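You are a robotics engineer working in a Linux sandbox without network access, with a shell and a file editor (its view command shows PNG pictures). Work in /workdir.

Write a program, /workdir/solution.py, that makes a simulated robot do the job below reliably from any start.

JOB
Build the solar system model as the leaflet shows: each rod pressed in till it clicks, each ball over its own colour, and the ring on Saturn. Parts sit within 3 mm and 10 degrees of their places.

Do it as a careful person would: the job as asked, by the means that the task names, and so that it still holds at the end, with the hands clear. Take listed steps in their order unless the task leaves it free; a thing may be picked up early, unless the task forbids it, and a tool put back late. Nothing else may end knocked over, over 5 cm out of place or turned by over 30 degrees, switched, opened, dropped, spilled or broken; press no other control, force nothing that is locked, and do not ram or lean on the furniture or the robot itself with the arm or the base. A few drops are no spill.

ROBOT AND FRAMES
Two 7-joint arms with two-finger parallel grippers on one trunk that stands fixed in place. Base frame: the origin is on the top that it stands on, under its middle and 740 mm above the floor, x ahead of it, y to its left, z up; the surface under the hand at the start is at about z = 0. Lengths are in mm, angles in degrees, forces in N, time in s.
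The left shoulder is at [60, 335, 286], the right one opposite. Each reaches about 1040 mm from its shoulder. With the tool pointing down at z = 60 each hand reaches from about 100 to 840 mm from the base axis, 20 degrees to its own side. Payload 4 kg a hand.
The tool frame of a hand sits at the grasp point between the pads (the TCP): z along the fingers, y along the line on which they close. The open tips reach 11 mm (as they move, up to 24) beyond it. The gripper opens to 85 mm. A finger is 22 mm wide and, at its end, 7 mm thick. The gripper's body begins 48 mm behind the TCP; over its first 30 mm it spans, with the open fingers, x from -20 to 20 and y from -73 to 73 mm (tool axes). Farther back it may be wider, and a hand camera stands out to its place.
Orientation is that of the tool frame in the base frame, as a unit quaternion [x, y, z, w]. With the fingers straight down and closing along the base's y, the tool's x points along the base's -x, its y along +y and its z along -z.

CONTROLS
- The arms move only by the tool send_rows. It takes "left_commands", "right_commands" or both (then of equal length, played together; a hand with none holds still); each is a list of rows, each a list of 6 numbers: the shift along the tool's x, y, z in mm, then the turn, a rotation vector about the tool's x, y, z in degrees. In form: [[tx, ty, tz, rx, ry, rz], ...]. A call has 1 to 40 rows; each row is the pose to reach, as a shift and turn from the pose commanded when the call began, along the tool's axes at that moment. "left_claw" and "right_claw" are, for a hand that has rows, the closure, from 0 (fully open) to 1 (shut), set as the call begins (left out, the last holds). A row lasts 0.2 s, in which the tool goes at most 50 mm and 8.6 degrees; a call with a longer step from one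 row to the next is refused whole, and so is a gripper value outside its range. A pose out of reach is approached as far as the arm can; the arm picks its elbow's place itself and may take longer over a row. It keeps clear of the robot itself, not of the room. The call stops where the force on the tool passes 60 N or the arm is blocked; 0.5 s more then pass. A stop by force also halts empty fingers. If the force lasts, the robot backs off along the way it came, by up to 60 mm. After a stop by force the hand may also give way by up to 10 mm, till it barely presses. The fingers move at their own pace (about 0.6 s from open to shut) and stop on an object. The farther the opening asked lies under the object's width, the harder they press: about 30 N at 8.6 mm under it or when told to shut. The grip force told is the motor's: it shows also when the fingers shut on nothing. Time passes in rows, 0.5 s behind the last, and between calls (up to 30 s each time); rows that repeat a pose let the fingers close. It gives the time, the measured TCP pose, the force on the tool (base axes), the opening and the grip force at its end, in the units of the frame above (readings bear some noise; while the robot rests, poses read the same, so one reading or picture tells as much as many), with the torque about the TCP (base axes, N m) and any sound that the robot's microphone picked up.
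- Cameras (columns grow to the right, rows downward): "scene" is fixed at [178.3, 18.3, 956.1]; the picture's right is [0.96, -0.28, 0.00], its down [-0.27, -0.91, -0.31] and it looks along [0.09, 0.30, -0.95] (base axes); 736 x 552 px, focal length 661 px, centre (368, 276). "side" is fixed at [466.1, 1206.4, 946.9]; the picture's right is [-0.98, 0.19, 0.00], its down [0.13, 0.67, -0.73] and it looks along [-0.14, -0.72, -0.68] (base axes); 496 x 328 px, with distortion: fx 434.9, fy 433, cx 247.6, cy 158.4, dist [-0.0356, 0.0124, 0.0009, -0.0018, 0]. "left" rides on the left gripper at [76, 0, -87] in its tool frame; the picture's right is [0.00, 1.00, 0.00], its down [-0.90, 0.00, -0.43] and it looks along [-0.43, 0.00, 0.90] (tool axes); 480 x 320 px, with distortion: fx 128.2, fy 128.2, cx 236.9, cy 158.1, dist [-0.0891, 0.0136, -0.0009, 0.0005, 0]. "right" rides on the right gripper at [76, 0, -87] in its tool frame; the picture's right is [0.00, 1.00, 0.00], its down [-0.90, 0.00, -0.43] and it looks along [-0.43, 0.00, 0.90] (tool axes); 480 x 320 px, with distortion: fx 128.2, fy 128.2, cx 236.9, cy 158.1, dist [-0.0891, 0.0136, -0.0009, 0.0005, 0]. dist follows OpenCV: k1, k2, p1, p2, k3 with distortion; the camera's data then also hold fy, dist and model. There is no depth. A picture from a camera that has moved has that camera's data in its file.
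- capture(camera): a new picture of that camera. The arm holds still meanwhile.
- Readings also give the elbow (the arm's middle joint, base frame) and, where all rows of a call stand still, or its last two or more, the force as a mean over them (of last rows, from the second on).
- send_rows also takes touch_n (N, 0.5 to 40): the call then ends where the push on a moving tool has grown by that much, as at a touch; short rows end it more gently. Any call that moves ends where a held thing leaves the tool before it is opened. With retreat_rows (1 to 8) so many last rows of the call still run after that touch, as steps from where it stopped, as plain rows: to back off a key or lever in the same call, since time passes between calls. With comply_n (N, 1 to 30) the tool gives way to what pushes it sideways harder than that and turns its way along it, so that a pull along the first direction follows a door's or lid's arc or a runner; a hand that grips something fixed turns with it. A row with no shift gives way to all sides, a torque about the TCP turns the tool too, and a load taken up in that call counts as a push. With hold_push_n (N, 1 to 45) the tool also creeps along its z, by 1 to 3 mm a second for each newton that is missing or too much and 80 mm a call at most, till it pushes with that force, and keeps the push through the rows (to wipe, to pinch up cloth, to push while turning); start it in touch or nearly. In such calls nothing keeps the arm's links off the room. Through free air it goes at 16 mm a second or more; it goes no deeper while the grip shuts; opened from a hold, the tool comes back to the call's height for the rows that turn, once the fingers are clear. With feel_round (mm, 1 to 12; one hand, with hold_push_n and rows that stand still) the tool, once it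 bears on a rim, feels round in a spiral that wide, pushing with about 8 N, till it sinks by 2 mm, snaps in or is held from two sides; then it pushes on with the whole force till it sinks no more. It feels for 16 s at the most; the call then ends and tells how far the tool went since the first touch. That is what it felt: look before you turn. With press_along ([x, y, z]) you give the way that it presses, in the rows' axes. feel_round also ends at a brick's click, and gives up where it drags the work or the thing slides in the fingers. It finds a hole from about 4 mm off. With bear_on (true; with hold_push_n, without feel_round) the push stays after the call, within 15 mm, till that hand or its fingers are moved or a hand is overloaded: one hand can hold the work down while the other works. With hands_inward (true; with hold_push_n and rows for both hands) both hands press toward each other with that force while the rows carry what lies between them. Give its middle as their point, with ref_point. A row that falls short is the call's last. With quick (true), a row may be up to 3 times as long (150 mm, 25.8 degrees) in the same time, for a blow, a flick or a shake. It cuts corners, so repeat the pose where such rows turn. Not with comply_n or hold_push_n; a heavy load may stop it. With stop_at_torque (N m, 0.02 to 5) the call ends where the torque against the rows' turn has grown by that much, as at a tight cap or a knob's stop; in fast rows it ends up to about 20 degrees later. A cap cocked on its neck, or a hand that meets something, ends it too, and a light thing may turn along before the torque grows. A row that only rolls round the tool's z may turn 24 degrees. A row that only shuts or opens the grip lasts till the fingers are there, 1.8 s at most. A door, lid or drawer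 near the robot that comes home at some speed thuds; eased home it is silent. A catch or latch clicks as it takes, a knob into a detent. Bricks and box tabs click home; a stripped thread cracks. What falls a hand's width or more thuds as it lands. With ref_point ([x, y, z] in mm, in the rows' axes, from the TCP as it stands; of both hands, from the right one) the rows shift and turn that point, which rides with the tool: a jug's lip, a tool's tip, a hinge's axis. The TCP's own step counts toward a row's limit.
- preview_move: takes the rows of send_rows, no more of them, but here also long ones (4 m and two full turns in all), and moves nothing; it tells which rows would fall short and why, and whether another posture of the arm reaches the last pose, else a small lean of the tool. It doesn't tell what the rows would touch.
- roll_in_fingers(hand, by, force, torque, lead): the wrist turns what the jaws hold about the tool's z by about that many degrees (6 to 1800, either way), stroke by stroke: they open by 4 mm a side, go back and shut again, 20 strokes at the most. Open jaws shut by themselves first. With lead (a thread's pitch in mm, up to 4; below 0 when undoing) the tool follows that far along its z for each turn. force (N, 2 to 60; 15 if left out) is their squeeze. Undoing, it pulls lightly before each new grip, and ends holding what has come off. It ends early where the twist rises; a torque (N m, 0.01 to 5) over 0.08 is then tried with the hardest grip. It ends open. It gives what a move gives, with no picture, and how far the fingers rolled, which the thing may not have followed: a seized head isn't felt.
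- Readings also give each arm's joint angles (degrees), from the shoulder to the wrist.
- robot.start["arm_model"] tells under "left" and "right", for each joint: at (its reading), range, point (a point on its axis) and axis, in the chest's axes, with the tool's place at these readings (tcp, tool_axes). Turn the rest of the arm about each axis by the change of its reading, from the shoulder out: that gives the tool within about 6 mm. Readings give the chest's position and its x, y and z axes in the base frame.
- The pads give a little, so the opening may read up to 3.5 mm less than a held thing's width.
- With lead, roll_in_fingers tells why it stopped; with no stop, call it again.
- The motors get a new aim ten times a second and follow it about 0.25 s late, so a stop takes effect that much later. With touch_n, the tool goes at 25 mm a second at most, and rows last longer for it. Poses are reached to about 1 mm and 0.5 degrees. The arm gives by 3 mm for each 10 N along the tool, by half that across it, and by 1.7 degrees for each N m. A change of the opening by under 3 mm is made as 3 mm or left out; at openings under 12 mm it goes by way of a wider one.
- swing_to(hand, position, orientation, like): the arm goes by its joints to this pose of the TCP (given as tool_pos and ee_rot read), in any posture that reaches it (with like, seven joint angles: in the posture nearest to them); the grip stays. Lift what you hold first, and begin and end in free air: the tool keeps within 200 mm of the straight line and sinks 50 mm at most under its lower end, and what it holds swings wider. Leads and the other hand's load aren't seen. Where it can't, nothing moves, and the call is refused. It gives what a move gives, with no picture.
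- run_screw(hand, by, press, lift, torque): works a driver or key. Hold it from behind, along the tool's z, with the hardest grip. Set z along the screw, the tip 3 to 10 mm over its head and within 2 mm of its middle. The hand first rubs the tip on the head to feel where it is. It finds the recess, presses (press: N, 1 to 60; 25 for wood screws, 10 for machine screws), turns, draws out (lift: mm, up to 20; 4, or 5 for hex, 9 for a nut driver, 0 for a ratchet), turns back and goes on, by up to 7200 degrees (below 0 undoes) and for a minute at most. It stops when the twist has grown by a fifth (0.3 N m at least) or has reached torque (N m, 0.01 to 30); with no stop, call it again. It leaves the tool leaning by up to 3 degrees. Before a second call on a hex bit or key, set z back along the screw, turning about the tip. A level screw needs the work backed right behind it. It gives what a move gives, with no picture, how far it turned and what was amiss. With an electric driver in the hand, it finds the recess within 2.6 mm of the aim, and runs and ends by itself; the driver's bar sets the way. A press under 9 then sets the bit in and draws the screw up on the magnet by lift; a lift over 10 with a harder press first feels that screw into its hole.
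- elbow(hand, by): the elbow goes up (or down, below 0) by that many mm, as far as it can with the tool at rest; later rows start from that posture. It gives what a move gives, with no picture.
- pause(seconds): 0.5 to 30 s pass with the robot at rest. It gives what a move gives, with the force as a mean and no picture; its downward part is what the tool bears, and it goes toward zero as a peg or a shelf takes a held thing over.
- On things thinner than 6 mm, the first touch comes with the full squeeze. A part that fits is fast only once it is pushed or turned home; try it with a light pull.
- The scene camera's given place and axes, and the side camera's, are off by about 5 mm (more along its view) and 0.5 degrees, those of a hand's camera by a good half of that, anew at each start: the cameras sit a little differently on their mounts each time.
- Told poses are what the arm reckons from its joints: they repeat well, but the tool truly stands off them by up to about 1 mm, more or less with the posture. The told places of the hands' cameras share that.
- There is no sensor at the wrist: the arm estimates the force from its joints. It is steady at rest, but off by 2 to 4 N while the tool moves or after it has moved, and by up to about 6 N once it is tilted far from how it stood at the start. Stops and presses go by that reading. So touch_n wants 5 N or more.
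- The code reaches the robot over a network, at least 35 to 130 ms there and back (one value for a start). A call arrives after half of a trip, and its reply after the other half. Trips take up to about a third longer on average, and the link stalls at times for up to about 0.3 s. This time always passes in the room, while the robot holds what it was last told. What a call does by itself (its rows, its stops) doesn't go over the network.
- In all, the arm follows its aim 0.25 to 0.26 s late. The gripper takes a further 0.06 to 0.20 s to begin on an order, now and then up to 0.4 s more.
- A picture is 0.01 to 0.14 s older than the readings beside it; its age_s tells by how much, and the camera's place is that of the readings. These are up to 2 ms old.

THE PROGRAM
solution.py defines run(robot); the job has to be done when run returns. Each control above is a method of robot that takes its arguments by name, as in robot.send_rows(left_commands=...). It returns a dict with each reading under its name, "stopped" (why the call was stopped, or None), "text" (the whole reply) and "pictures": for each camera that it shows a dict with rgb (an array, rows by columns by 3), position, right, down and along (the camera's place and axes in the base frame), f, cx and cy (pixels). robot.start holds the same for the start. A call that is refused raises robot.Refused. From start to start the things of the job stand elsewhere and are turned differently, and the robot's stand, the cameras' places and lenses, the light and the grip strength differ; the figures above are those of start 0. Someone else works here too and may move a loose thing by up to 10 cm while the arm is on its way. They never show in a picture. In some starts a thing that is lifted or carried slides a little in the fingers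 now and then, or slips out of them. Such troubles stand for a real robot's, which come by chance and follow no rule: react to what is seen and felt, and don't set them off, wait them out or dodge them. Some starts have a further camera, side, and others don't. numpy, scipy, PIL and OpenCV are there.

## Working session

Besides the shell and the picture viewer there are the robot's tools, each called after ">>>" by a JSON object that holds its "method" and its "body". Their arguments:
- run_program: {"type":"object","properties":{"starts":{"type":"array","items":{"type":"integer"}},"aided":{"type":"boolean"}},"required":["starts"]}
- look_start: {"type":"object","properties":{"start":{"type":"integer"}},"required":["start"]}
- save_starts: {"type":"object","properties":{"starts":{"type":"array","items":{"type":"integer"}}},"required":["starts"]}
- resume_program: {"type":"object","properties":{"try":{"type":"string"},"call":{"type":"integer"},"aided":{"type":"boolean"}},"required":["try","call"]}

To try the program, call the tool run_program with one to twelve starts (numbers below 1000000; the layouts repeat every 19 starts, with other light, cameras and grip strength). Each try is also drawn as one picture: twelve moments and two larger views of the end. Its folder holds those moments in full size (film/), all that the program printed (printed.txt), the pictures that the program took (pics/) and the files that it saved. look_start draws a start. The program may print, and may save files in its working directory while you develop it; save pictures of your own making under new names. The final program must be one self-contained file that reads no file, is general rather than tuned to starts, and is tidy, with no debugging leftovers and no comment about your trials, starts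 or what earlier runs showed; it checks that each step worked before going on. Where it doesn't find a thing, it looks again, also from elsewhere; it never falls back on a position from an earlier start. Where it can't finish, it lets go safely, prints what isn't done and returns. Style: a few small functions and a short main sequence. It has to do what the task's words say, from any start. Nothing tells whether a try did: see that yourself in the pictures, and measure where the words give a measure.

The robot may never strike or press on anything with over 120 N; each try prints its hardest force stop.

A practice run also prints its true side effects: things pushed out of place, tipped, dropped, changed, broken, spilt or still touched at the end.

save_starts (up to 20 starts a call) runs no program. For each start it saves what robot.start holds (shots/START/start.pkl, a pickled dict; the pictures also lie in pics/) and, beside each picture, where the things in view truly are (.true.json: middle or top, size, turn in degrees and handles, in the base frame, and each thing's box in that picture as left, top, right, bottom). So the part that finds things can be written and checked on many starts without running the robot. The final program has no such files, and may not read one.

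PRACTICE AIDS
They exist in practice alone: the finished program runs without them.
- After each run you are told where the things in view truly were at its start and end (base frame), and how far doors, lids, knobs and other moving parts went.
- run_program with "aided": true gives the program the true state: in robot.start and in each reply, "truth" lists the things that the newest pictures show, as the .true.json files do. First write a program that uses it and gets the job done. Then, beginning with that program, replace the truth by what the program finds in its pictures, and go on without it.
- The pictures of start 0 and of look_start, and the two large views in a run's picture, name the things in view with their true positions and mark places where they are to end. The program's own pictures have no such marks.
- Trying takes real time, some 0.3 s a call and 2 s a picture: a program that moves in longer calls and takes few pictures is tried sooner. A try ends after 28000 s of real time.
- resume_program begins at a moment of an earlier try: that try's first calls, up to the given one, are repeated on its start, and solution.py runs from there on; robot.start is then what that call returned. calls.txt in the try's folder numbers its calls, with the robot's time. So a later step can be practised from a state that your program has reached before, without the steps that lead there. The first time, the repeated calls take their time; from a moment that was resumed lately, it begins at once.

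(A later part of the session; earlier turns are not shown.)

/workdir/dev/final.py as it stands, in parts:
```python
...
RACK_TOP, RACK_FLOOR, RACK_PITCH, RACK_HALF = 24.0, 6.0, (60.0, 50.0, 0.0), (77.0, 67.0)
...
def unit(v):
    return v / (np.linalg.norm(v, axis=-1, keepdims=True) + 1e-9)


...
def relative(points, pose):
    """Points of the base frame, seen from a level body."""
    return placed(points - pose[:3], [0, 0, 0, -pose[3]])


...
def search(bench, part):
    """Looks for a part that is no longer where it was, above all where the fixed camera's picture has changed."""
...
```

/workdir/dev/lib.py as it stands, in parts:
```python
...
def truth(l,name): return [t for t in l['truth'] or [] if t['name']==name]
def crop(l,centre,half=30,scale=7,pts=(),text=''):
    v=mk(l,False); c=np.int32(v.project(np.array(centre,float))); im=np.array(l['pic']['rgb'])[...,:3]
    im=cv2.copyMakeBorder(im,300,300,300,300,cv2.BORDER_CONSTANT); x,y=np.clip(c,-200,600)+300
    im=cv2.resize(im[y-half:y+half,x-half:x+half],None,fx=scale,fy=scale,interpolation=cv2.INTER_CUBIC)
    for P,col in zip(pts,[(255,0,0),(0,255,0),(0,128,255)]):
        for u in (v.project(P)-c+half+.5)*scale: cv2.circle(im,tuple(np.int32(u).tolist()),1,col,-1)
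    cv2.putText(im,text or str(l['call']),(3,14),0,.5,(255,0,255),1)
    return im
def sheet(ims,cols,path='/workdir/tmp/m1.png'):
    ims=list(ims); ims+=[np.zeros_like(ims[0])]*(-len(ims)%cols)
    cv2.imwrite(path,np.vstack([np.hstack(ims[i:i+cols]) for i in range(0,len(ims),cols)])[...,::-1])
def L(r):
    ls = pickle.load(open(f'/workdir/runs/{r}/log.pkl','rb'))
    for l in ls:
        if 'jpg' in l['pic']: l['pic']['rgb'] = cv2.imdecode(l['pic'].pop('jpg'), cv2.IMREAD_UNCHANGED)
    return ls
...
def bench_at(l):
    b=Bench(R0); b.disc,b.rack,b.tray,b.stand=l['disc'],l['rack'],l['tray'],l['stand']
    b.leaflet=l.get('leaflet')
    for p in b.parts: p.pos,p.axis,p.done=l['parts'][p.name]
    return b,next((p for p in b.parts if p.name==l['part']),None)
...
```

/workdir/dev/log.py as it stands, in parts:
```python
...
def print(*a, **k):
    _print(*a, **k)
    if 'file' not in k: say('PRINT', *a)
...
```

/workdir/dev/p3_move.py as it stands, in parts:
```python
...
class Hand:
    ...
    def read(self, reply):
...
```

```bash
cd /workdir/runs; sed -n 12,58p 037_start234/trace.txt | cut -c1-220; echo; sed -n 14,58p 037_start235/trace.txt | cut -c1-220
```

```text
[66 184] == white rod of uranus
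[76 196]    fit 3v score 0.76 sup 0.76 [409.6 588.1  35. ]  moved [ 0.1  0.1 -0. ] true None
[83 208]    took left [407.4 589.4  91.9 150.  -14. ] open 8.2 hold [ 4.  -0.  26.8] -13.8
[85 217] DROP white rod of uranus [279.6 523.1  91.9  82.8 -13.9]
[85 217] PRINT white rod of uranus: practice drop
[88 222] == white rod of uranus
[89 222]    disc [ 0.4  1.2 -2.1  0.5]
[90 222]    search 0.73 [226. 561.   4.] [0.94, 0.34, 0.0] None
[110 265]    fit 4v score 0.68 sup 0.80 [226.9 563.3   5.1] [0.95, 0.31, 0.01] moved [1.9 0.8 1.1] true None
[110 265]    turn left [249.6 570.7  27.2  18.2 -38. ] 52.0
[117 285]    took left [249.6 570.7  57.2  18.2 -38. ] open 8.2 hold [-4.6  0.  32.5] 52.0
[119 296]    ELBOW {'hand': 'left', 'by': 106.29150858962055} [-74.2, 54.5, -13.6, 87.5, -31.9, 74.0, 141.8]
[122 302]    hops (0.5,-0.2)-3.9n
[124 306]    put [398.2 607.8 102.6 300.   52. ] [410.1 587.9  34.1] [0.0, 0.0, 1.0]
[146 347]    fit 4v score 0.65 sup 0.96 [409.6 587.   35.6]  moved [0.4 0.1 0.6] true None
[156 368]    fit 3v score 0.69 sup 0.71 [409.4 586.7  34.8]  moved [-0.6  0.7 -0.2] true None
[163 378]    took left [407.1 588.1  91.9 150.  -14. ] open 8.2 hold [ 4.   0.  26.8] -14.1
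[167 391]    disc [-0.3 -0.   0.2 -0.1]
[167 391]    seat [227.  420.1  65.   30.  -14.1]
[169 398]    hops (0.1,0.1)-0.7
[182 414]    press [ 30. -15.] 13.3/0 -0.3/4 -0.6/10 -0.7/15 -0.8/24 -0.9/30 -0.9/36 -1.0/45 -1.1/53 10.7/2
[182 414] PRINT white rod of uranus: it did not click, so it is tried the other way up
[185 420] == white rod of uranus
[203 452]    fit 4v score 0.80 sup 0.88 [223.9 419.4  37.9]  moved [-0.8  0.6 -0.1] true None
[203 452]    turn left [242.  429.8  67.4  30.  -38. ] 52.0
[213 465]    fit 3v score 0.57 sup 0.77 [223.9 418.4  37.6]  moved [-0.8 -0.4 -0.4] true None
[213 465]    turn left [242.  428.8  67.1  30.  -38. ] 52.0
[221 476]    took left [242.  428.8  97.1  30.  -38. ] open 8.2 hold [ 1.7 -0.  36.3] 142.2
[224 493]    ELBOW {'hand': 'left', 'by': 60.165184312946565} [-48.0, 73.8, -9.5, 45.2, -35.2, 90.1, 127.4]
[229 503]    put [605.5 572.8  70.1 285.   52. ] [613.5 544.    4.2] [0.26, -0.97, -0.0]
[252 551] PRINT white rod of uranus: it is not where it was thought to be
[255 565] == white rod of uranus
[256 565]    disc [ 0.7  1.2 -2.1  0.7]
[257 565]    search 0.31 [520. 600.   4.] [-0.5, 0.87, 0.0] None
[259 582]    search 0.48 [445. -24.  29.] [0.0, 0.0, 1.0] None
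[282 651] PRINT white rod of uranus: it is not where it was thought to be
[285 661] == white rod of uranus
[286 661]    disc [ 0.7  1.2 -2.   0.7]
[287 661]    search 0.63 [ 361. -162.   29.] [0.0, 0.0, 1.0] None
[304 703] PRINT white rod of uranus: it is not where it was thought to be
[308 718] == white rod of uranus
[309 718]    disc [ 0.7  1.2 -2.   0.6]
[310 718]    search 0.41 [ 346. -150.   29.] [0.0, 0.0, 1.0] None
[324 756]    via right [ 294.9 -136.3  101.8  165.   -36. ] [294.8 -45.  130.  270.   10. ] [ 346.  -127.4  157.   270.    10. ]
[327 769] PRINT white rod of uranus: it is not where it was thought to be
[330 783] == white rod of mars
[339 793]    fit 3v score 0.76 sup 0.86 [445.3 622.7  35. ]  moved [ 0.4 -0.6 -0. ] true None

[73 187]    took left [410.2 589.6  91.9  82.5 -14. ] open 8.0 hold [ 4.   0.  26.8] -14.1
[75 192] DROP white rod of uranus [397.4 584.7 103.9  79.6 -14. ]
[75 192] PRINT white rod of uranus: practice drop
[78 198] == white rod of uranus
[79 198]    disc [ 0.6  0.5 -0.7  0. ]
[80 198]    search 0.66 [355. 624.   4.] [0.42, 0.91, 0.0] None
[101 245]    fit 4v score 0.48 sup 0.81 [357.2 621.2   4. ] [0.46, 0.89, -0.01] moved [0.7 0.7 0. ] true None
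[101 245]    turn left [368.2 642.4  27.2  62.5 -38. ] 52.0
[110 269]    took left [368.2 642.4  57.2  62.5 -38. ] open 8.0 hold [-4.4  0.  33.6] 52.0
[113 281]    ELBOW {'hand': 'left', 'by': 115.74526330518893} [-71.3, 53.8, -8.6, 87.8, -35.1, 75.8, 144.6]
[116 288]    hops (-0.1,0.5)-3.2n
[118 291]    put [397.9 607.7 103.1 300.   52. ] [409.7 587.6  34.8] [0.0, 0.0, 1.0]
[142 336]    fit 4v score 0.64 sup 0.94 [410.1 587.1  33.9]  moved [-0.1 -1.  -1.1] true None
[151 356]    fit 3v score 0.50 sup 0.87 [410.2 587.5  34.4]  moved [-0.4  1.4 -0.6] true None
[158 366]    took left [410.6 590.3  91.9  82.5 -14. ] open 8.0 hold [ 3.9  0.  27. ] -14.1
[161 376]    disc [ 0.3 -0.3  0.5  0. ]
[161 376]    seat [237.7 402.8  65.1  22.5 -14.1]
[163 382]    hops (0.2,0.3)-0.2
[177 400]    press [ 22.5 -10. ] 13.6/-0 -0.5/2 -0.8/6 -1.0/12 -1.1/21 -1.1/27 -1.3/37 -1.3/43 -1.3/49 -1.4/58 12.2/-0
[177 400] PRINT white rod of uranus: it did not click, so it is tried the other way up
[180 406] == white rod of uranus
[197 436]    fit 4v score 0.68 sup 0.92 [234.8 402.6  38.1]  moved [-0.3  0.9  0.1] true None
[197 436]    turn left [254.1 410.6  67.6  22.5 -38. ] 52.0
[207 450]    fit 3v score 0.52 sup 0.85 [235.6 401.7  38.2]  moved [0.4 0.  0.2] true None
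[207 450]    turn left [254.9 409.7  67.7  22.5 -38. ] 52.0
[215 461]    took left [254.9 409.7  97.7  22.5 -38. ] open 8.0 hold [ 1.6 -0.  35.8] 141.9
[218 476]    ELBOW {'hand': 'left', 'by': 72.02408505585754} [-27.9, 68.3, -11.3, 59.5, -20.4, 94.8, 146.0]
[223 486]    put [526.5 369.   70.2 240.   52. ] [512.1 343.4   4.4] [-0.5, -0.87, 0.0]
[247 539]    fit 4v score 0.48 sup 0.62 [516.3 342.8   3.1] [0.47, 0.88, -0.04] moved [-1.3 -1.1 -0.9] true None
[247 539] PRINT white rod of uranus: it is not where it was thought to be
[250 552] == white rod of uranus
[251 552]    disc [ 0.3  0.8 -0.7  0. ]
[252 552]    search 0.54 [493. 321.  29.] [0.0, 0.0, 1.0] None
[276 611]    fit 4v score 0.36 sup 0.67 [511.9 334.7   2.9] [0.48, 0.88, -0.02] moved [ 0.9  4.7 -1.1] true None
[276 611] PRINT white rod of uranus: it is not where it was thought to be
[279 622] == white rod of uranus
[280 622]    disc [ 0.3  0.8 -0.7 -0. ]
[281 622]    search 0.53 [502. 336.  29.] [0.0, 0.0, 1.0] None
[303 680]    fit 4v score 0.36 sup 0.74 [507.1 334.7   7.2] [0.48, 0.88, -0.02] moved [1.1 1.7 0.3] true None
[303 680] PRINT white rod of uranus: it is not where it was thought to be
[306 693] == white rod of uranus
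[307 693]    disc [ 0.3  0.9 -0.7 -0. ]
[308 693]    search 0.34 [520. 357.   4.] [0.5, 0.87, 0.0] None
[331 740]    fit 4v score 0.37 sup 0.40 [519.  353.9  14.3] [0.48, 0.79, 0.38] moved [-0.5 -2.6 -0.5] true None
[331 740] PRINT white rod of uranus: it is not where it was thought to be
```

```bash
cd /workdir; cat > /tmp/a.py <<'E'
exec(open('/workdir/dev/lib.py').read())
ims=[]
for run,a,b,c in (('037_start234',229,252,(613.5,544,4)),('037_start235',223,247,(512,343,4))):
    ls=[l for l in L(run) if a<=l['call']<=b+6]
    for l in ls:
        t=[ (np.round(t['centre']).tolist(), t.get('tilt')) for t in truth(l,'short rod')]
        print(l['call'],l['hand'],t)
    ims+=[crop(l,c,50,3) for l in ls][:8]
    ims+=[np.zeros_like(ims[0])]*(-len(ims)%8)
sheet(ims,4)
E
python3 /tmp/a.py; tail -5 runs/037_start234/printed.txt
```

```text
233 left [([223.0, 298.0, 38.0], 0)]
237 left [([223.0, 298.0, 38.0], 0)]
240 left [([223.0, 298.0, 38.0], 0)]
244 left [([223.0, 298.0, 38.0], 0)]
248 left [([223.0, 298.0, 38.0], 0)]
252 left [([223.0, 298.0, 38.0], 0)]
256 scene [([223.0, 298.0, 38.0], 0)]
257 scene [([223.0, 298.0, 38.0], 0)]
227 left [([255.0, 283.0, 38.0], 0)]
231 left [([255.0, 283.0, 38.0], 0)]
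235 left [([255.0, 283.0, 38.0], 0)]
240 left [([255.0, 283.0, 38.0], 0)]
244 left [([255.0, 283.0, 38.0], 0)]
247 left [([255.0, 283.0, 38.0], 0)]
251 scene [([255.0, 283.0, 38.0], 0)]
252 scene [([255.0, 283.0, 38.0], 0)]
white rod of uranus: it is not where it was thought to be
white rod of uranus: it is not where it was thought to be
white rod of uranus: the fingers did not close on it
Not done: white rod of uranus, uranus ball
end 2490 s real, cpu 529
```

View /workdir/tmp/m1.png

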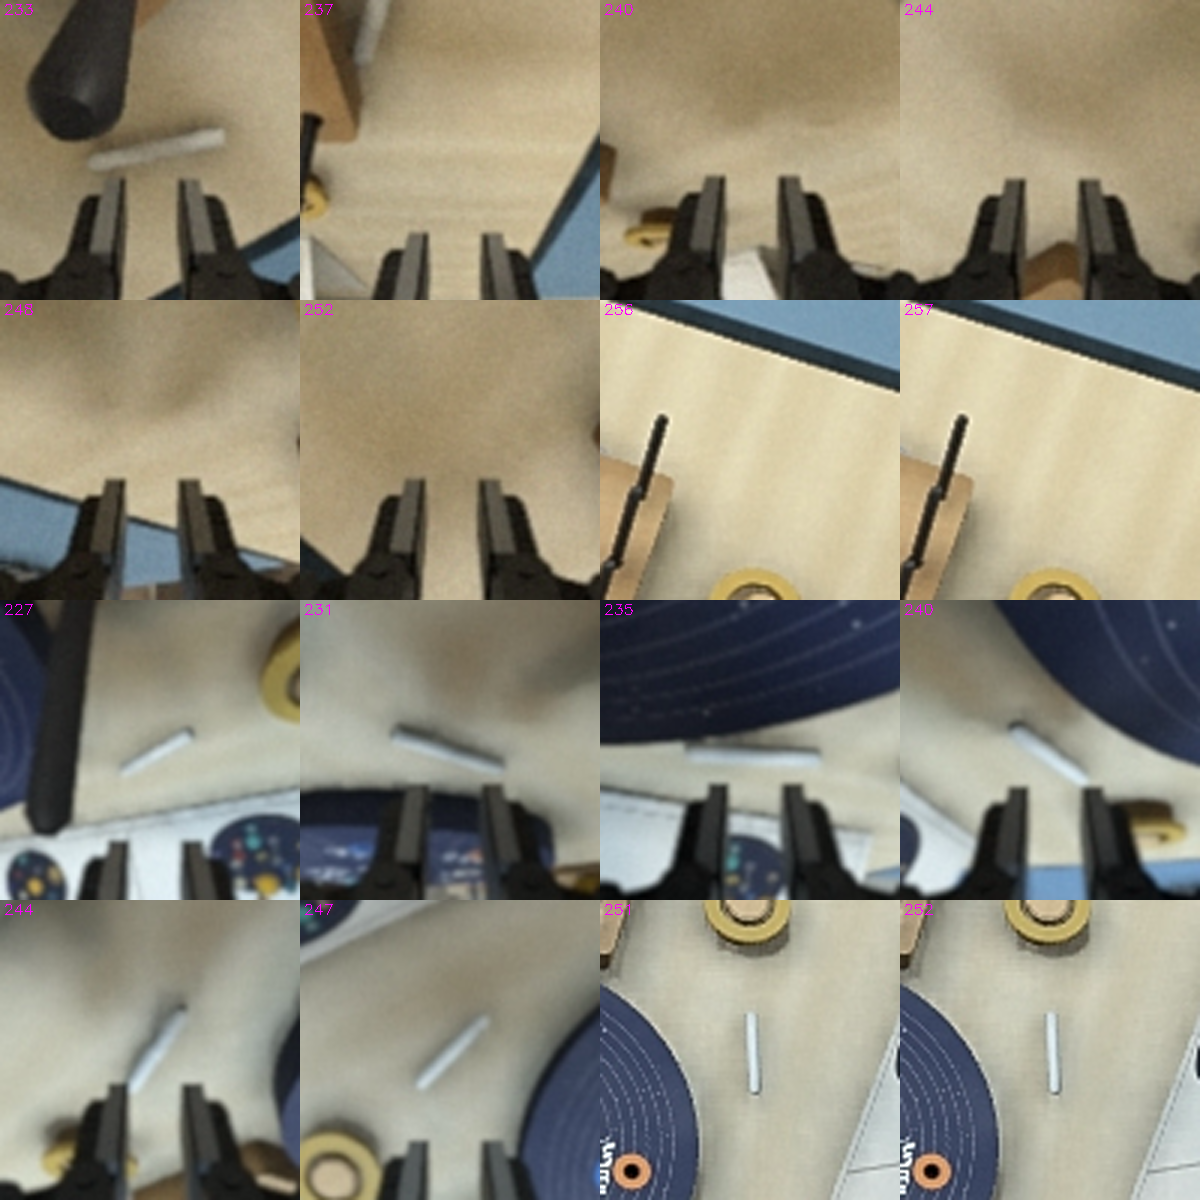

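```bash
cd /workdir/runs; f() { grep -v "disc \[\|via \|like \|ELBOW" 037_start$1/trace.txt | awk -F'[][ ]' -v a=$2 -v b=$3 '$2>=a && $2<=b' | cut -c1-200; }; f 235 570 634; echo; f 235 916 985; echo; f 235 1200 1340; sed -n 620,632p 037_start235/calls.txt | cut -c1-250
```

```text
[572 1172]    took left [459.4 466.5 115.6  15.    0. ] open 8.0 hold [ 0.  -0.  28.2] 0.2
[574 1179] DROP black rod of saturn [422.5 461.7 127.6  19.8   0.1]
[574 1179] PRINT black rod of saturn: practice drop
[577 1185] == black rod of saturn
[579 1185]    search 0.34 [391. 492.   4.] [-0.82, 0.57, 0.0] (array([-4.,  3.,  0.]), 90)
[598 1234]    fit 4v score 0.47 sup 0.84 [386.6 494.2   4.4] [-0.82, 0.57, -0.02] moved [-0.9 -0.8  0.4] true (array([ 0.4,  0.8, -0.4]), 90)
[598 1234]    turn left [339.5 526.8  27.2 145.3 -38. ] 52.0
[604 1254] PRINT black rod of saturn: the fingers did not close on it
[607 1261] == black rod of saturn
[609 1261]    search 0.22 [244. 267.  51.] [0.0, 0.0, 1.0] None
[611 1278]    search 0.39 [-101. -117.    4.] [0.77, 0.64, 0.0] None
[624 1331] PRINT black rod of saturn: it is not where it was thought to be
[626 1336]    ! left hand out of reach, approached as far as the arm can: row 1 (row 1: the arm would meet the other arm; short by 4.0 mm and 0.0 degrees)
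[627 1337]    ! left hand out of reach, approached as far as the arm can: row 1 (row 1: the arm would meet the other arm; short by 9.0 mm and 0.0 degrees)
[627 1337] PRINT black rod of saturn: the left hand did not get there (out of reach)
[629 1340]    ! left hand out of reach, approached as far as the arm can: row 1 (row 1: the arm would meet the other arm; short by 9.0 mm and 0.0 degrees)
[630 1341]    ! left hand out of reach, approached as far as the arm can: row 1 (row 1: the arm would meet the other arm; short by 9.0 mm and 0.0 degrees)
[630 1341] PRINT black rod of saturn: the left hand did not get there (out of reach)
[632 1343]    ! left hand out of reach, approached as far as the arm can: row 1 (row 1: the arm would meet the other arm; short by 9.0 mm and 0.0 degrees)
[633 1344]    ! left hand out of reach, approached as far as the arm can: row 1 (row 1: the arm would meet the other arm; short by 9.0 mm and 0.0 degrees)
[633 1344] PRINT black rod of saturn: the left hand did not get there (out of reach)

[916 1925]    fit 4v score 0.37 sup 0.65 [ 420.6 -204.1    1.8] [0.73, 0.69, -0.02] moved [ 2.6 -1.1 -2.2] true None
[916 1925] PRINT white rod of uranus: it is not where it was thought to be
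[920 1939] == black rod of saturn
[922 1939]    search 0.20 [244. 267.  51.] [0.0, 0.0, 1.0] None
[924 1952]    search 0.39 [ -89. -108.    4.] [0.77, 0.64, 0.0] None
[924 1952] PRINT black rod of saturn: it is not where it was thought to be
[925 1969] == black rod of saturn
[927 1969]    search 0.22 [ 328. -105.   51.] [0.0, 0.0, 1.0] None
[929 1983]    search 0.31 [-68. -81.  51.] [0.0, 0.0, 1.0] None
[931 2001]    search 0.28 [394. 474.  28.] [-0.82, 0.57, 0.0] (array([ -7.,  16., -24.]), 90)
[934 2020]    search 0.39 [409. 489.  51.] [0.0, 0.0, 1.0] None
[953 2066] PRINT black rod of saturn: it is not where it was thought to be
[956 2076] == black rod of saturn
[958 2076]    search 0.22 [ 328. -105.   51.] [0.0, 0.0, 1.0] None
[960 2090]    search 0.32 [-77. -87.  51.] [0.0, 0.0, 1.0] None
[962 2108]    search 0.29 [394. 474.  28.] [-0.82, 0.57, 0.0] (array([ -7.,  16., -24.]), 90)
[965 2127]    search 0.38 [631. 639.   4.] [-0.71, 0.71, 0.0] None
[984 2176] PRINT black rod of saturn: it is not where it was thought to be

[1204 2792]    took right [115.6 119.2  69.6 120.   30. ] open 23.5 hold [-2.7 -0.  18.2] 30.0
[1206 2800] DROP mercury ball [207.  258.6 117.8 102.   30. ]
[1206 2800] PRINT mercury ball: practice drop
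[1209 2807] == mercury ball
[1211 2807]    search 0.67 [388.  162.   10.4] [0.0, 0.0, 1.0] (array([-1. ,  1. ,  1.6]), 45)
[1234 2851]    fit 4v score 0.69 sup 0.91 [387.8 162.2  11.7]  moved [-0.7 -0.3  1.3] true (array([-0.8,  0.8,  0.3]), 45)
[1234 2851]    hole 6v dark 0.22 tilt 65 [0.75, 0.52, 0.41] believed [0.0, 0.0, 1.0] true (array([-0.8,  0.8,  0.3]), 45)
[1239 2860]    fit 1v score 0.62 sup 0.85 [388.2 161.7  10.5]  moved [-0.1  0.5  0.1] true (array([-1.2,  1.3,  1.5]), 45)
[1247 2873]    took right [383.7 167.7  57.2 307.5  35. ] open 23.5 hold [-3.7  0.  18.1] 34.9
[1252 2894]    fit 1v score 0.62 sup 0.68 [304.1 414.9 139.5]  moved [-0.3 -1.   0.5] true (array([ 0.9, -0.9,  1.5]), 45)
[1252 2894]    seat [307.6 409.7 103.6 112.5  34.9]
[1294 2949]    hops (-0.2,0.5)13.1 (0.8,-1.0)13.1 (-1.9,-0.7)13.1 (2.6,2.8)12.8 (-2.0,3.7)12.9 (2.9,1.5)12.8 (-1.0,-1.8)13.1 (2.9,0.4)12.6 (-4.2,2.9)12.6 (1.5,-1.5)13.0 (-0.5,5.3)12.3 (-0.4,4.2)12.5 (
[1294 2949] PRINT mercury ball: it does not go in
[1302 2976]    put [242.2  54.6  70.8 315.  -38. ] [232.3  64.2  13.7] [0.68, -0.67, 0.3]
[1304 2981] == mercury ball
[1326 3020]    fit 4v score 0.71 sup 0.93 [228.7  66.8  10.2] [0.68, -0.67, 0.3] moved [-0.2 -0.4 -1.8] true (array([0.3, 0.2, 0.8]), 0)
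[1326 3020]    hole 6v dark 0.24 tilt 72 [-0.95, 0.11, 0.31] believed [0.68, -0.67, 0.3] true (array([0.3, 0.2, 0.8]), 0)
[1333 3037]    fit 2v score 0.65 sup 0.95 [228.6  66.6  12.1]  moved [-0.5 -0.7  1.7] true (array([ 0.4,  0.4, -1.1]), 0)
620 1314.3 s capture
621 1318.3 s swing_to
622 1321.7 s swing_to
623 1325.3 s send_rows
624 1331.3 s swing_to
625 1335.7 s send_rows
626 1336.4 s send_rows
627 1337.2 s send_rows
628 1339.0 s send_rows
629 1339.8 s send_rows
630 1340.6 s send_rows
631 1342.2 s send_rows
632 1342.9 s send_rows
```

```bash
cd /workdir/runs; for r in 232 237 238; do echo "--- $r"; grep -n "DROP\|PRINT" 037_start$r/trace.txt | cut -c1-150 | head -34; done
```

```text
--- 232
39:[183 357] DROP grey rod of venus [335.6 368.4 112.6  -6.8  -0. ]
40:[183 357] PRINT grey rod of venus: practice drop
54:[266 528] PRINT grey rod of venus: it slipped out of the fingers
118:[435 936] PRINT grey rod of venus: it could not be taken upright
188:[605 1348] PRINT grey rod of venus: it could not be taken upright
252:[775 1751] PRINT grey rod of venus: it could not be taken upright
317:[946 2159] PRINT grey rod of venus: it could not be taken upright
345:[1077 2357] DROP black rod of sun [464.8 463.5 127.6  22.5   0. ]
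346:[1077 2357] PRINT black rod of sun: practice drop
420:[1300 2876] PRINT grey rod of venus: it could not be taken upright
478:[1467 3296] PRINT grey rod of venus: it could not be taken upright
491:[1500 3385] PRINT call cap
492:[1500 3385] PRINT end 3140 s real, cpu 748
--- 237
129:[526 962] DROP saturn ball [208.9 251.  137.9 140.8  25. ]
130:[526 962] PRINT saturn ball: practice drop
153:[601 1129] DROP jupiter ball [293.1  61.   72.6 133.    2.5]
154:[601 1129] PRINT jupiter ball: practice drop
167:[689 1268] PRINT jupiter ball: it does not go in
179:[786 1417] PRINT jupiter ball: it does not go in
191:[883 1568] PRINT jupiter ball: it does not go in
203:[980 1720] PRINT jupiter ball: it does not go in
215:[1077 1872] PRINT jupiter ball: it does not go in
236:[1199 2077] PRINT jupiter ball: it does not go in
248:[1294 2228] PRINT jupiter ball: it does not go in
260:[1391 2382] PRINT jupiter ball: it does not go in
272:[1488 2538] PRINT jupiter ball: it does not go in
275:[1500 2574] PRINT call cap
276:[1500 2574] PRINT end 2626 s real, cpu 259
--- 238
47:[210 418] DROP grey rod of mercury [371.1 419.6 112.6 360.   -0.1]
48:[210 418] PRINT grey rod of mercury: practice drop
54:[243 494] PRINT grey rod of mercury: the fingers did not close on it
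59:[268 545] PRINT grey rod of mercury: it is not where it was thought to be
64:[293 598] PRINT grey rod of mercury: it is not where it was thought to be
69:[318 655] PRINT grey rod of mercury: it is not where it was thought to be
74:[346 715] PRINT grey rod of mercury: it is not where it was thought to be
78:[371 754] DROP black rod of saturn [452.  455.6 127.6  13.   -0. ]
79:[371 754] PRINT black rod of saturn: practice drop
89:[410 837] PRINT black rod of saturn: the right hand did not get there (it found no way there; nothing moved)
93:[411 841] PRINT black rod of saturn: the right hand did not get there (it found no way there; nothing moved)
97:[412 842] PRINT black rod of saturn: the right hand did not get there (it found no way there; nothing moved)
101:[414 851] PRINT black rod of saturn: the right hand did not get there (it found no way there; nothing moved)
116:[491 1010] DROP black rod of jupiter [496.1 487.8 127.6  19.6  -0. ]
117:[491 1010] PRINT black rod of jupiter: practice drop
123:[524 1088] PRINT black rod of jupiter: the fingers did not close on it
127:[552 1147] PRINT black rod of jupiter: it is not where it was thought to be
132:[581 1242] PRINT black rod of jupiter: it is not where it was thought to be
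137:[614 1328] PRINT black rod of jupiter: it is not where it was thought to be
142:[646 1414] PRINT black rod of jupiter: it is not where it was thought to be
155:[711 1531] PRINT grey rod of mercury: it is not where it was thought to be
161:[747 1613] PRINT grey rod of mercury: the fingers did not close on it
165:[775 1666] PRINT grey rod of mercury: it is not where it was thought to be
170:[801 1723] PRINT grey rod of mercury: it is not where it was thought to be
174:[829 1788] PRINT grey rod of mercury: it is not where it was thought to be
178:[855 1849] PRINT grey rod of mercury: it is not where it was thought to be
183:[884 1934] PRINT black rod of jupiter: it is not where it was thought to be
188:[912 2018] PRINT black rod of jupiter: it is not where it was thought to be
195:[943 2125] PRINT black rod of jupiter: it is not where it was thought to be
203:[975 2257] PRINT black rod of jupiter: it is not where it was thought to be
211:[1006 2387] PRINT black rod of jupiter: it is not where it was thought to be
219:[1020 2480] PRINT black rod of jupiter: it is nowhere to be seen
250:[1118 2682] PRINT earth ball: it slipped out of the fingers
317:[1333 3148] PRINT grey rod of mercury: it is not where it was thought to be
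```

```bash
cd /workdir/runs; f() { grep -v "disc \[\|via \|like \|ELBOW" 037_start$1/trace.txt | awk -F'[][ ]' -v a=$2 -v b=$3 '$2>=a && $2<=b' | cut -c1-200; }; f 238 208 268; echo; f 238 370 440; echo;  f 238 490 552; echo; f 232 183 400; echo; f 237 590 790
```

```text
[208 409]    took left [488.4 579.8 100.6 330.    0. ] open 8.1 hold [-0.1  0.  24.5] -0.1
[210 418] DROP grey rod of mercury [371.1 419.6 112.6 360.   -0.1]
[210 418] PRINT grey rod of mercury: practice drop
[213 425] == grey rod of mercury
[215 425]    search 0.80 [358. 393.  64.] [0.0, 0.0, 1.0] (array([ -2.,  -8., -36.]), 90)
[238 474]    fit 4v score 0.62 sup 0.81 [356.5 386.2  31.1] [0.43, 0.9, 0.0] moved [0.5 0.2 3.1] true (array([-0.5, -1.2, -3.1]), 90)
[238 474]    turn left [363.  399.7  53.   64.2  -2. ] -2.0
[243 494] PRINT grey rod of mercury: the fingers did not close on it
[246 501] == grey rod of mercury
[248 501]    search 0.80 [334. 351.  64.] [0.0, 0.0, 1.0] None
[268 545]    fit 4v score 0.44 sup 0.64 [349.7 378.2  30.2] [0.42, 0.91, 0.02] moved [1.7 1.7 2.2] true (array([ 4.3,  7.8, -2.2]), 90)
[268 545] PRINT grey rod of mercury: it is not where it was thought to be

[371 754] DROP black rod of saturn [452.  455.6 127.6  13.   -0. ]
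[371 754] PRINT black rod of saturn: practice drop
[374 760] == black rod of saturn
[376 760]    search 0.74 [427. 435.  51.] [0.0, 0.0, 1.0] (array([-19., -17., -23.]), 90)
[399 807]    fit 4v score 0.56 sup 0.68 [408.4 418.7  27.3] [0.7, 0.71, 0.0] moved [-0.1  0.7 -0.7] true (array([-0.4, -0.7,  0.7]), 90)
[399 807]    turn right [386.2 396.   51.2 225.5 -38. ] 52.0
[408 832]    took right [386.2 396.   81.2 225.5 -38. ] open 8.1 hold [-11.    0.   38.2] 52.2
[408 832]    LOADED SWING right [386.2 396.   81.2 225.5 -38. ] [419.7 376.4 147.1 112.5  52.2]
[409 834]    LOADED SWING right [ 386.2  395.1  181.2 -134.7  -37.8] [419.7 376.4 147.1 112.5  52.2]
[410 837] PRINT black rod of saturn: the right hand did not get there (it found no way there; nothing moved)
[410 837]    LOADED SWING right [ 385.8  395.6  211.7 -134.6  -37.9] [375.  528.7 132.2  90.   52. ]
[410 837]    LOADED SWING right [ 385.8  395.6  211.7 -134.6  -37.9] [375.  528.7 132.2  90.   52. ]
[411 841] PRINT black rod of saturn: the right hand did not get there (it found no way there; nothing moved)
[412 842]    LOADED SWING right [ 382.7  435.8  175.1 -134.6  -38. ] [443.6 450.4 132.2  45.   52. ]
[412 842]    LOADED SWING right [ 382.3  435.7  175.3 -134.5  -37.9] [443.6 450.4 132.2  45.   52. ]
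[412 842] PRINT black rod of saturn: the right hand did not get there (it found no way there; nothing moved)
[413 847]    LOADED SWING right [ 382.3  435.7  220.3 -134.5  -37.9] [460.1 443.5 132.2  90.   52. ]
[413 847]    LOADED SWING right [ 382.6  435.8  220.2 -134.5  -37.9] [460.1 443.5 132.2  90.   52. ]
[414 851] PRINT black rod of saturn: the right hand did not get there (it found no way there; nothing moved)
[422 876]    put [228.2 445.9 128.2 135.   52. ] [211.7 463.3  51.2] [0.0, 0.0, 1.0]
[424 882] == black rod of saturn

[491 1010] DROP black rod of jupiter [496.1 487.8 127.6  19.6  -0. ]
[491 1010] PRINT black rod of jupiter: practice drop
[494 1016] == black rod of jupiter
[496 1016]    search 0.78 [538. 447.   4.] [0.26, 0.97, 0.0] None
[517 1070]    fit 4v score 0.65 sup 0.85 [535.3 446.5   3.9] [0.31, 0.95, 0.0] moved [ 0.8 -2.  -0.1] true None
[517 1070]    turn left [517.7 392.   27.2 252.1 -38. ] 52.0
[524 1088] PRINT black rod of jupiter: the fingers did not close on it
[528 1097] == black rod of jupiter
[530 1097]    search 0.36 [523. 423.  51.] [0.0, 0.0, 1.0] None
[552 1147] PRINT black rod of jupiter: it is not where it was thought to be

[183 357] DROP grey rod of venus [335.6 368.4 112.6  -6.8  -0. ]
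[183 357] PRINT grey rod of venus: practice drop
[186 363] == grey rod of venus
[188 363]    search 0.87 [319. 297.  64.] [0.0, 0.0, 1.0] None
[209 402]    fit 4v score 0.78 sup 0.84 [327.9 332.3  28.4] [0.2, 0.98, -0.0] moved [-0.1 -0.2  0.4] true (array([ 0.1, -1.3, -0.4]), 90)
[209 402]    turn left [333.4 359.5  51.2  78.6 -38. ] 52.0
[216 422]    took left [333.4 359.5  81.2  78.6 -38. ] open 7.9 hold [-7.8  0.  35.2] 51.9
[222 445]    hops (0.4,0.1)-2.0n
[224 449]    put [439.1 644.1 117.8 285.   52. ] [445.6 622.   47.1] [0.0, 0.0, 1.0]
[246 491]    fit 4v score 0.74 sup 0.87 [445.2 622.4  47.7]  moved [-0.8 -0.1  1.7] true (array([-0.2, -0.4, -1.7]), 180)
[258 509]    fit 3v score 0.84 sup 0.97 [445.2 622.2  46.3]  moved [-0.5 -0.7  0.3] true (array([-0.2, -0.2, -0.3]), 180)
[265 519]    took left [445.2 622.2 100.9   0.    0. ] open 7.9 hold [-0.1  0.  24.9] 0.0
[266 528]    ! stopped in row 15 (left hand): the held thing left the tool; the commanded pose is now the measured one
[266 528] PRINT grey rod of venus: it slipped out of the fingers
[269 534] == grey rod of venus
[271 534]    search 0.62 [421. 459.   4.] [-0.42, 0.91, 0.0] (array([ 0., -3.,  0.]), 90)
[291 589]    fit 4v score 0.60 sup 0.76 [420.6 456.    4.3] [-0.41, 0.91, -0.01] moved [-0.9  0.5  0.3] true (array([ 0.4,  0. , -0.3]), 90)
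[291 589]    turn None
[291 589]    ROOM False
[291 589]    NUDGE [420.6 456.    4. ] [-0.4  0.9  0. ]
[291 589]    turn None
[291 589]    turn None
[291 589]    turn None
[291 589]    turn None
[291 589]    turn left [470.8 345.3  51.2 294.4 -38. ] 52.0
[300 611]    nudged
[304 615]    search 0.61 [421. 459.   4.] [-0.42, 0.91, 0.0] (array([ 0., -3.,  0.]), 90)
[325 667]    fit 4v score 0.60 sup 0.77 [419.7 457.3   3.7] [-0.42, 0.91, -0.02] moved [-0.3 -2.2 -0.3] true (array([ 1.3, -1.3,  0.3]), 90)
[325 667]    turn None
[325 667]    ROOM False
[325 667]    NUDGE [419.7 457.3   4. ] [-0.4  0.9  0. ]
[325 667]    turn None
[325 667]    turn None
[325 667]    turn None
[325 667]    turn None
[325 667]    turn left [470.7 346.9  51.2 294.8 -38. ] 52.0
[334 693]    nudged
[338 697]    search 0.61 [418. 462.   4.] [-0.42, 0.91, 0.0] (array([ 3., -6.,  0.]), 90)
[358 745]    fit 4v score 0.62 sup 0.71 [420.6 458.2   3.5] [-0.42, 0.91, -0.0] moved [-0.4 -0.3 -0.5] true (array([ 0.4, -2.2,  0.5]), 90)
[358 745]    turn None
[358 745]    ROOM False
[358 745]    NUDGE [420.6 458.2   4. ] [-0.4  0.9  0. ]
[358 745]    turn None
[358 745]    turn None
[358 745]    turn None
[358 745]    turn None
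[358 745]    turn None
[358 745]    turn None
[358 745]    turn None
[358 745]    turn None
[367 768]    nudged
[371 772]    search 0.62 [421. 459.   4.] [-0.42, 0.91, 0.0] (array([ 0., -3.,  0.]), 90)
[392 825]    fit 4v score 0.60 sup 0.75 [418.6 459.7   3.7] [-0.41, 0.91, -0.01] moved [-1.4  0.2 -0.3] true (array([ 2.4, -3.7,  0.3]), 90)
[392 825]    turn None
[392 825]    ROOM False
[392 825]    NUDGE [418.6 459.7   4. ] [-0.4  0.9  0. ]
[392 825]    turn None
[392 825]    turn None
[392 825]    turn None
[392 825]    turn None
[392 825]    turn left [468.7 348.9  51.2 294.4 -38. ] 52.0

[592 1109]    fit 3v score 0.77 sup 0.94 [115.7  37.9  34.5]  moved [-0.5  0.9  0.3] true (array([-0.7, -0.9,  0.5]), 0)
[599 1120]    took right [116.9  37.9  72.6 180.   30. ] open 45.2 hold [-3.1  0.   7.5] 30.1
[601 1129] DROP jupiter ball [293.1  61.   72.6 133.    2.5]
[601 1129] PRINT jupiter ball: practice drop
[604 1137] == jupiter ball
[606 1137]    search 0.90 [289.   54.   22.2] [0.0, 0.0, 1.0] (array([1. , 1. , 0.8]), 25)
[622 1175]    fit 4v score 0.80 sup 0.95 [290.5  54.4  22.6]  moved [ 0.  -0.1  0.4] true (array([-0.5,  0.6,  0.4]), 25)
[622 1175]    hole 6v dark 0.01 tilt 59 [-0.38, -0.77, 0.51] believed [0.0, 0.0, 1.0] true (array([-0.5,  0.6,  0.4]), 25)
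[634 1189]    fit 3v score 0.85 sup 0.96 [290.4  54.1  22.9]  moved [-0.6  0.7  0.7] true (array([-0.4,  0.9,  0.1]), 25)
[642 1200]    took right [289.4  54.9  61.1 322.5  30. ] open 44.8 hold [-3.3 -0.   7.3] 29.9
[647 1217]    fit 1v score 0.85 sup 0.88 [390.8 247.5 173.7]  moved [ 0.  -0.2 -0.1] true (array([-0.8, -0.5,  0.3]), 26)
[647 1217]    seat [390.2 247.7 122.   75.   29.9]
[689 1268]    hops (0.7,0.0)19.9 (-1.4,0.1)19.9 (-0.1,-2.0)20.0 (0.3,2.3)19.8 (3.0,-1.2)19.9 (3.5,1.9)20.1 (-3.0,-1.5)19.9 (-2.1,2.4)19.7 (2.0,-3.3)19.8 (-1.7,-3.9)19.7 (-4.7,0.7)19.8 (2.2,4.1)19.9 (-
[689 1268] PRINT jupiter ball: it does not go in
[697 1291]    put [221.6  13.4  71.1 120.  -38. ] [225.1   7.2  22.4] [-0.46, 0.8, 0.38]
[699 1295] == jupiter ball
[721 1326]    fit 4v score 0.83 sup 0.93 [225.5   6.8  22.3] [-0.46, 0.8, 0.38] moved [-0.1 -1.  -0.7] true (array([-0.5,  0.2,  0.7]), 43)
[721 1326]    hole 6v dark 0.05 tilt 60 [-0.68, -0.55, 0.49] believed [-0.46, 0.8, 0.38] true (array([-0.5,  0.2,  0.7]), 43)
[732 1340]    fit 3v score 0.84 sup 0.98 [225.    6.9  23. ]  moved [ 0.4 -0.3  0.8] true (array([0. , 0.1, 0. ]), 43)
[739 1351]    took right [224.    7.7  61.1 322.5  30. ] open 45.2 hold [-3.1 -0.   7.3] 29.9
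[744 1367]    fit 1v score 0.84 sup 0.91 [390.3 249.4 173.3]  moved [ 0.1  0.7 -0.4] true (array([-0.3, -0.4, -0.3]), 43)
[744 1367]    seat [389.8 246.7 121.9  75.   29.9]
[786 1417]    hops (0.5,0.2)20.5 (-1.2,-0.1)20.5 (0.6,-2.0)20.3 (-0.3,2.8)20.3 (2.8,0.0)20.4 (-2.2,-2.4)20.4 (-2.9,2.0)20.2 (2.1,2.4)20.3 (-4.3,-0.6)19.9 (2.9,-3.0)20.3 (-0.4,-4.6)20.3 (4.4,1.8)20.2 (
[786 1417] PRINT jupiter ball: it does not go in
```

```bash
cd /workdir; cat > /tmp/a.py <<'E'
exec(open('/workdir/dev/lib.py').read())
ims=[]
ls=[l for l in L('037_start232') if 271<=l['call']<=291]
ims+=[crop(l,(421,456,4),100 if l['hand']!='scene' else 100,2) for l in ls][:6]
sheet(ims,3)
b,p=bench_at(ls[-1]); print(b.disc,b.rack)
p.pos,p.axis=np.array([420.6,456,4]),unit(np.array([-.41,.91,0]))
for s in np.linspace(-40,40,9):
    q=p.pos+s*p.axis; r=np.abs(relative(q[None],b.rack)[0,:2])-RACK_HALF
    print(s,q, 'disc gap',round(np.linalg.norm(q[:2]-b.disc[:2])-128-4,1),'rack gap',(r.max()-4).round(1))
E
python3 /tmp/a.py
```

```text
[341.4 323.6  24.  230.4] [450. 545.   6. 315.]
-40.0 [437.  419.5   4. ] disc gap 3.4 rack gap 26.9
-30.0 [432.9 428.6   4. ] disc gap 7.3 rack gap 23.3
-20.0 [428.8 437.8   4. ] disc gap 11.7 rack gap 19.8
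-10.0 [424.7 446.9   4. ] disc gap 16.7 rack gap 16.3
0.0 [420.6 456.    4. ] disc gap 22.2 rack gap 12.7
10.0 [416.5 465.1   4. ] disc gap 28.2 rack gap 9.2
20.0 [412.4 474.2   4. ] disc gap 34.5 rack gap 5.6
30.0 [408.3 483.4   4. ] disc gap 41.1 rack gap 2.1
40.0 [404.2 492.5   4. ] disc gap 48.1 rack gap -1.4
```

View /workdir/tmp/m1.png

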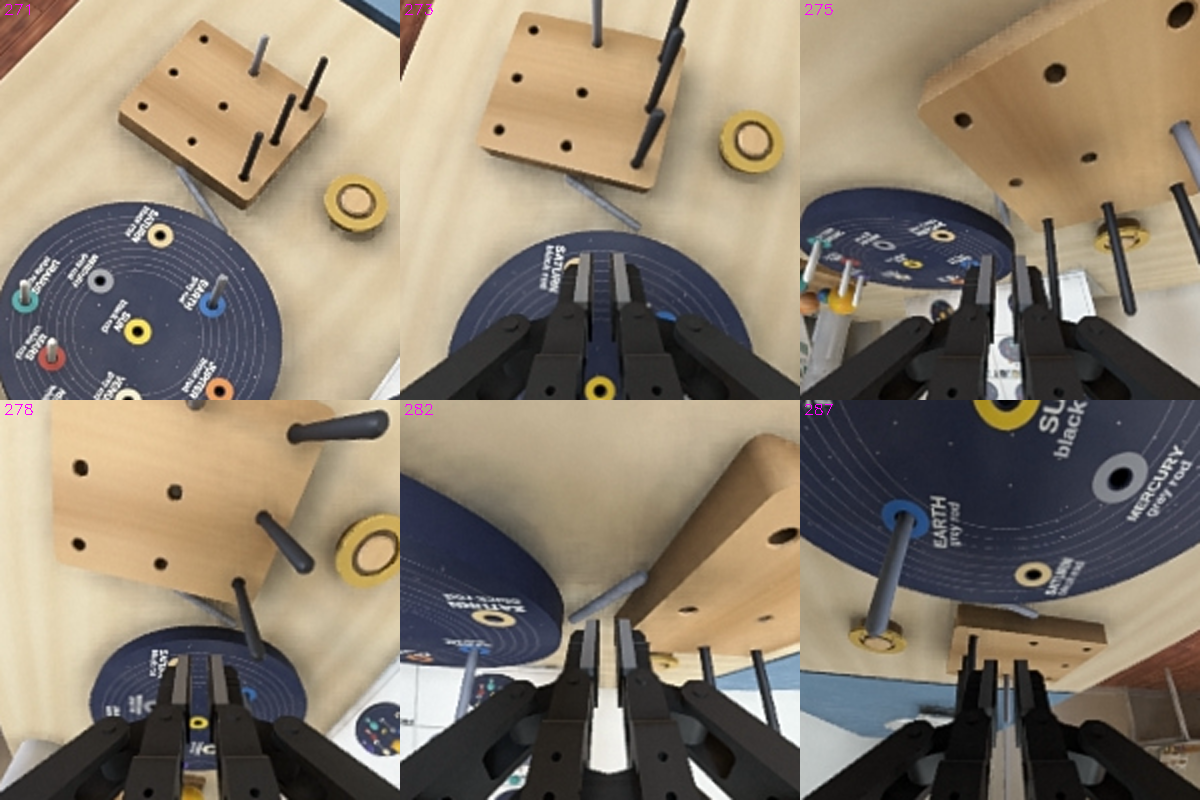

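```bash
cd /workdir; cat > /tmp/a.py <<'E'
import glob,re
rows=[]
for f in sorted(glob.glob('/workdir/runs/0[23]*/trace.txt')):
    ls=[l for l in open(f) if not re.search('disc \[|via |like |ELBOW',l)]
    part=None
    for i,l in enumerate(ls):
        if '== ' in l: part=l.split('== ')[1].strip()
        m=re.search(r'fit 4v score ([\d.]+) sup ([\d.]+) (\[.*?\])',l)
        if m and part and 'rod' in part:
            nxt=next((x for x in ls[i+1:] if re.search('took|PRINT|NUDGE',x)),'')
            rows.append((float(m[1])*float(m[2]),f.split('/')[3],part[:5],m[1],m[2],m[3],l.split()[0],re.sub(r'\[.*?\]|.*: ','',nxt).strip()[:24]))
for r in sorted(rows):
    if r[0]<0.42 and r[1]>='033': print(f'{r[0]:.2f}',*r[1:])
print(len(rows))
E
python3 /tmp/a.py; ls -la tmp/*.pkl; cat dev/t_exam.py | head -40
```

```text
0.08 037_start235 white 0.28 0.27 [250.1 263.8  29. ] [1459 it is not where it was t
0.09 036_start226 black 0.25 0.34 [328.6 315.6  75.1] [1351 it is not where it was t
0.14 037_start235 white 0.30 0.47 [298.5 323.8  53.8] [1432 it is not where it was t
0.15 037_start235 white 0.37 0.40 [519.  353.9  14.3] [331 it is not where it was t
0.15 037_start234 white 0.31 0.49 [233.9 324.3  53. ] [1118 it is not where it was t
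0.15 037_start234 white 0.31 0.49 [289.5 386.   53. ] [1092 it is not where it was t
0.17 037_start234 white 0.40 0.43 [219.9 356.2  53.1] [1254 it is not where it was t
0.18 037_start234 white 0.32 0.55 [318.2 311.   52.9] [1064 it is not where it was t
0.19 036_start225 white 0.36 0.54 [282.3 273.4  52.9] [1437 it is not where it was t
0.20 036_start225 white 0.35 0.58 [384.8 360.3  52.9] [1571 it is not where it was t
0.21 037_start234 white 0.45 0.47 [219.5 353.3  52.1] [985 it is not where it was t
0.22 037_start235 white 0.43 0.51 [266.6 250.   26.3] [794 it is not where it was t
0.22 036_start225 white 0.35 0.63 [346.9 375.2  52.6] [1675 it is not where it was t
0.22 037_start234 white 0.46 0.48 [235.  336.4  52.8] [1200 it is not where it was t
0.22 037_start234 white 0.38 0.59 [231.1 330.8  52.9] [1012 it is not where it was t
0.22 036_start225 white 0.51 0.44 [396.  494.8   5.3] [774 it is not where it was t
0.23 036_start225 white 0.38 0.61 [397.2 494.    2.8] [827 it is not where it was t
0.23 037_start234 white 0.37 0.63 [357.2 395.8  52.9] [1037 it is not where it was t
0.24 037_start235 white 0.37 0.65 [ 420.6 -204.1    1.8] [916 it is not where it was t
0.24 037_start235 white 0.36 0.67 [511.9 334.7   2.9] [276 it is not where it was t
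0.24 036_start225 white 0.46 0.53 [235.2 336.1  53. ] [1648 it is not where it was t
0.25 036_start225 white 0.37 0.68 [225.3 105.2  -0.2] [1491 it is not where it was t
0.25 036_start225 white 0.43 0.59 [308.8 250.5  52.5] [801 it is not where it was t
0.25 037_start234 white 0.43 0.59 [288.1 436.1  53. ] [1227 it is not where it was t
0.26 036_start225 white 0.44 0.59 [309.1 250.8  52.2] [634 it is not where it was t
0.27 037_start235 white 0.38 0.70 [ 424.4 -200.3    3.4] [893 it is not where it was t
0.27 037_start235 white 0.36 0.74 [507.1 334.7   7.2] [303 it is not where it was t
0.28 037_start238 grey  0.44 0.64 [346.6 370.7  29.5] [346 it is not where it was t
0.28 037_start238 grey  0.44 0.64 [349.7 378.2  30.2] [268 it is not where it was t
0.28 036_start225 white 0.41 0.69 [404.7 485.3   4.8] [1545 it is not where it was t
0.29 034_start208 grey  0.52 0.56 [426.9 435.6   3.2] [355 it is not where it was t
0.30 037_start235 white 0.48 0.62 [516.3 342.8   3.1] [247 it is not where it was t
0.30 034_start208 grey  0.52 0.58 [453.8 428.7   4. ] [409 it is not where it was t
0.30 037_start234 white 0.39 0.78 [303.1 409.4  51.9] [1146 it is not where it was t
0.31 037_start238 grey  0.47 0.65 [349.7 377.4  30.2] [318 it is not where it was t
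0.31 037_start235 white 0.56 0.55 [380.9 505.2   5.5] [872 it is not where it was t
0.32 037_start238 grey  0.45 0.70 [350.1 378.   30.1] [293 it is not where it was t
0.32 036_start225 white 0.52 0.62 [391.7 499.5   6. ] [692 it is not where it was t
0.33 037_start238 grey  0.39 0.84 [531.4 438.3   4.5] [711 it is not where it was t
0.37 037_start238 grey  0.42 0.87 [530.7 443.6   4. ] [1296 took left  open 8.1 hold
0.37 037_start232 grey  0.59 0.62 [420.  458.6   1.9] [494 NUDGE
0.37 036_start226 black 0.57 0.65 [382.1 381.5  28.1] [1599 NUDGE
0.37 037_start232 grey  0.63 0.59 [420.2 458.    3.8] [732 NUDGE
0.38 037_start238 grey  0.41 0.92 [531.  437.2   3.9] [740 the fingers did not clos
0.38 037_start238 black 0.56 0.68 [408.4 418.7  27.3] [399 took right  open 8.1 hol
0.39 037_start235 white 0.48 0.81 [357.2 621.2   4. ] [101 took left  open 8.0 hold
0.39 037_start232 grey  0.59 0.66 [419.1 457.4   6.9] [1494 NUDGE
0.39 037_start232 grey  0.61 0.64 [420.3 458.6   3.2] [528 NUDGE
0.39 037_start235 black 0.47 0.84 [386.6 494.2   4.4] [598 the fingers did not clos
0.40 037_start232 grey  0.63 0.63 [420.3 458.4   3.3] [664 NUDGE
0.41 036_start226 black 0.60 0.68 [377.9 380.5  27.7] [571 NUDGE
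0.41 037_start232 grey  0.60 0.68 [419.8 458.7   2.5] [869 NUDGE
0.41 037_start232 grey  0.61 0.67 [420.  458.6   2.1] [937 NUDGE
0.41 037_start232 grey  0.62 0.66 [420.4 458.3   3.2] [426 NUDGE
0.41 037_start232 grey  0.59 0.70 [418.2 458.9   6.6] [1327 NUDGE
0.41 034_start208 grey  0.50 0.83 [431.6 443.4   3.5] [25 NUDGE
0.41 037_start235 grey  0.50 0.83 [344.2 347.4  30.7] [448 took left  open 8.0 hold
0.42 036_start226 black 0.58 0.72 [382.7 380.4  27.4] [523 NUDGE
0.42 036_start226 black 0.59 0.71 [381.5 380.2  27.3] [357 NUDGE
157
-rw-r--r-- 1 agent agent 1639 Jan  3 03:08 tmp/032_start208.pkl
-rw-r--r-- 1 agent agent 1639 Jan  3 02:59 tmp/032_start211.pkl
exec(open('/workdir/dev/lib.py').read())
import warnings; warnings.simplefilter('ignore')
cases = [c for c in pickle.load(open('tmp/set.pkl', 'rb')) if sys.argv[1] in c['part'] + ' all']
_spot, _fit = spot, fit_part
S = {}
def spot(*a, **k): S['score'] = _spot(*a, **k); return S['score']
def fit_part(v, p, s): S['sup'] = _fit(v, p, s); S['n'] = len(v); return S['sup']
for c in cases:
    b, p = bench_at(c); b.leaflet = c['leaflet'] if c['leaflet'] is not None else np.array([516, 267, 0, 45.])
    for r, n in zip(b.rods, c['nests'] or []): r.nest = n
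    if len(sys.argv) > 2 and c['name'][:3] in ('208', '211'):
        run = '032_start' + c['name'][:3]; bb = rebuilt(run); b.first_view = bb.first_view; p.searched_in = hview(bb, run, c['name'][4:] + '_scene'); p.searched_in.hide(b.known(p))
    p.strayed = True; vs, others = [mk(l) for l in c['views']], b.known(p); S.clear()
    for view in vs: view.hide(others[np.linalg.norm(others[:, :3] - view.eye, axis=1) < np.linalg.norm(p.pos - view.eye)])
    try: locate(b, p, vs, 50); r = 'PASS'
    except Setback: r = 'reject'
    T = [np.array(t['centre']) - p.pos for t in c['truth'] or [] if p.pos is not None and np.linalg.norm(np.array(t['centre']) - p.pos) < 15]
    print(c['name'], c['label'], p.name[:5], r, f"{S['score']:.2f} x {S.get('sup', 0):.2f} {S.get('n')}v", p.pos, p.axis.round(2).tolist() if p.lying else '', *T[:1])/tmp/a.py:4: SyntaxWarning: invalid escape sequence '\['
  ls=[l for l in open(f) if not re.search('disc \[|via |like |ELBOW',l)]
```

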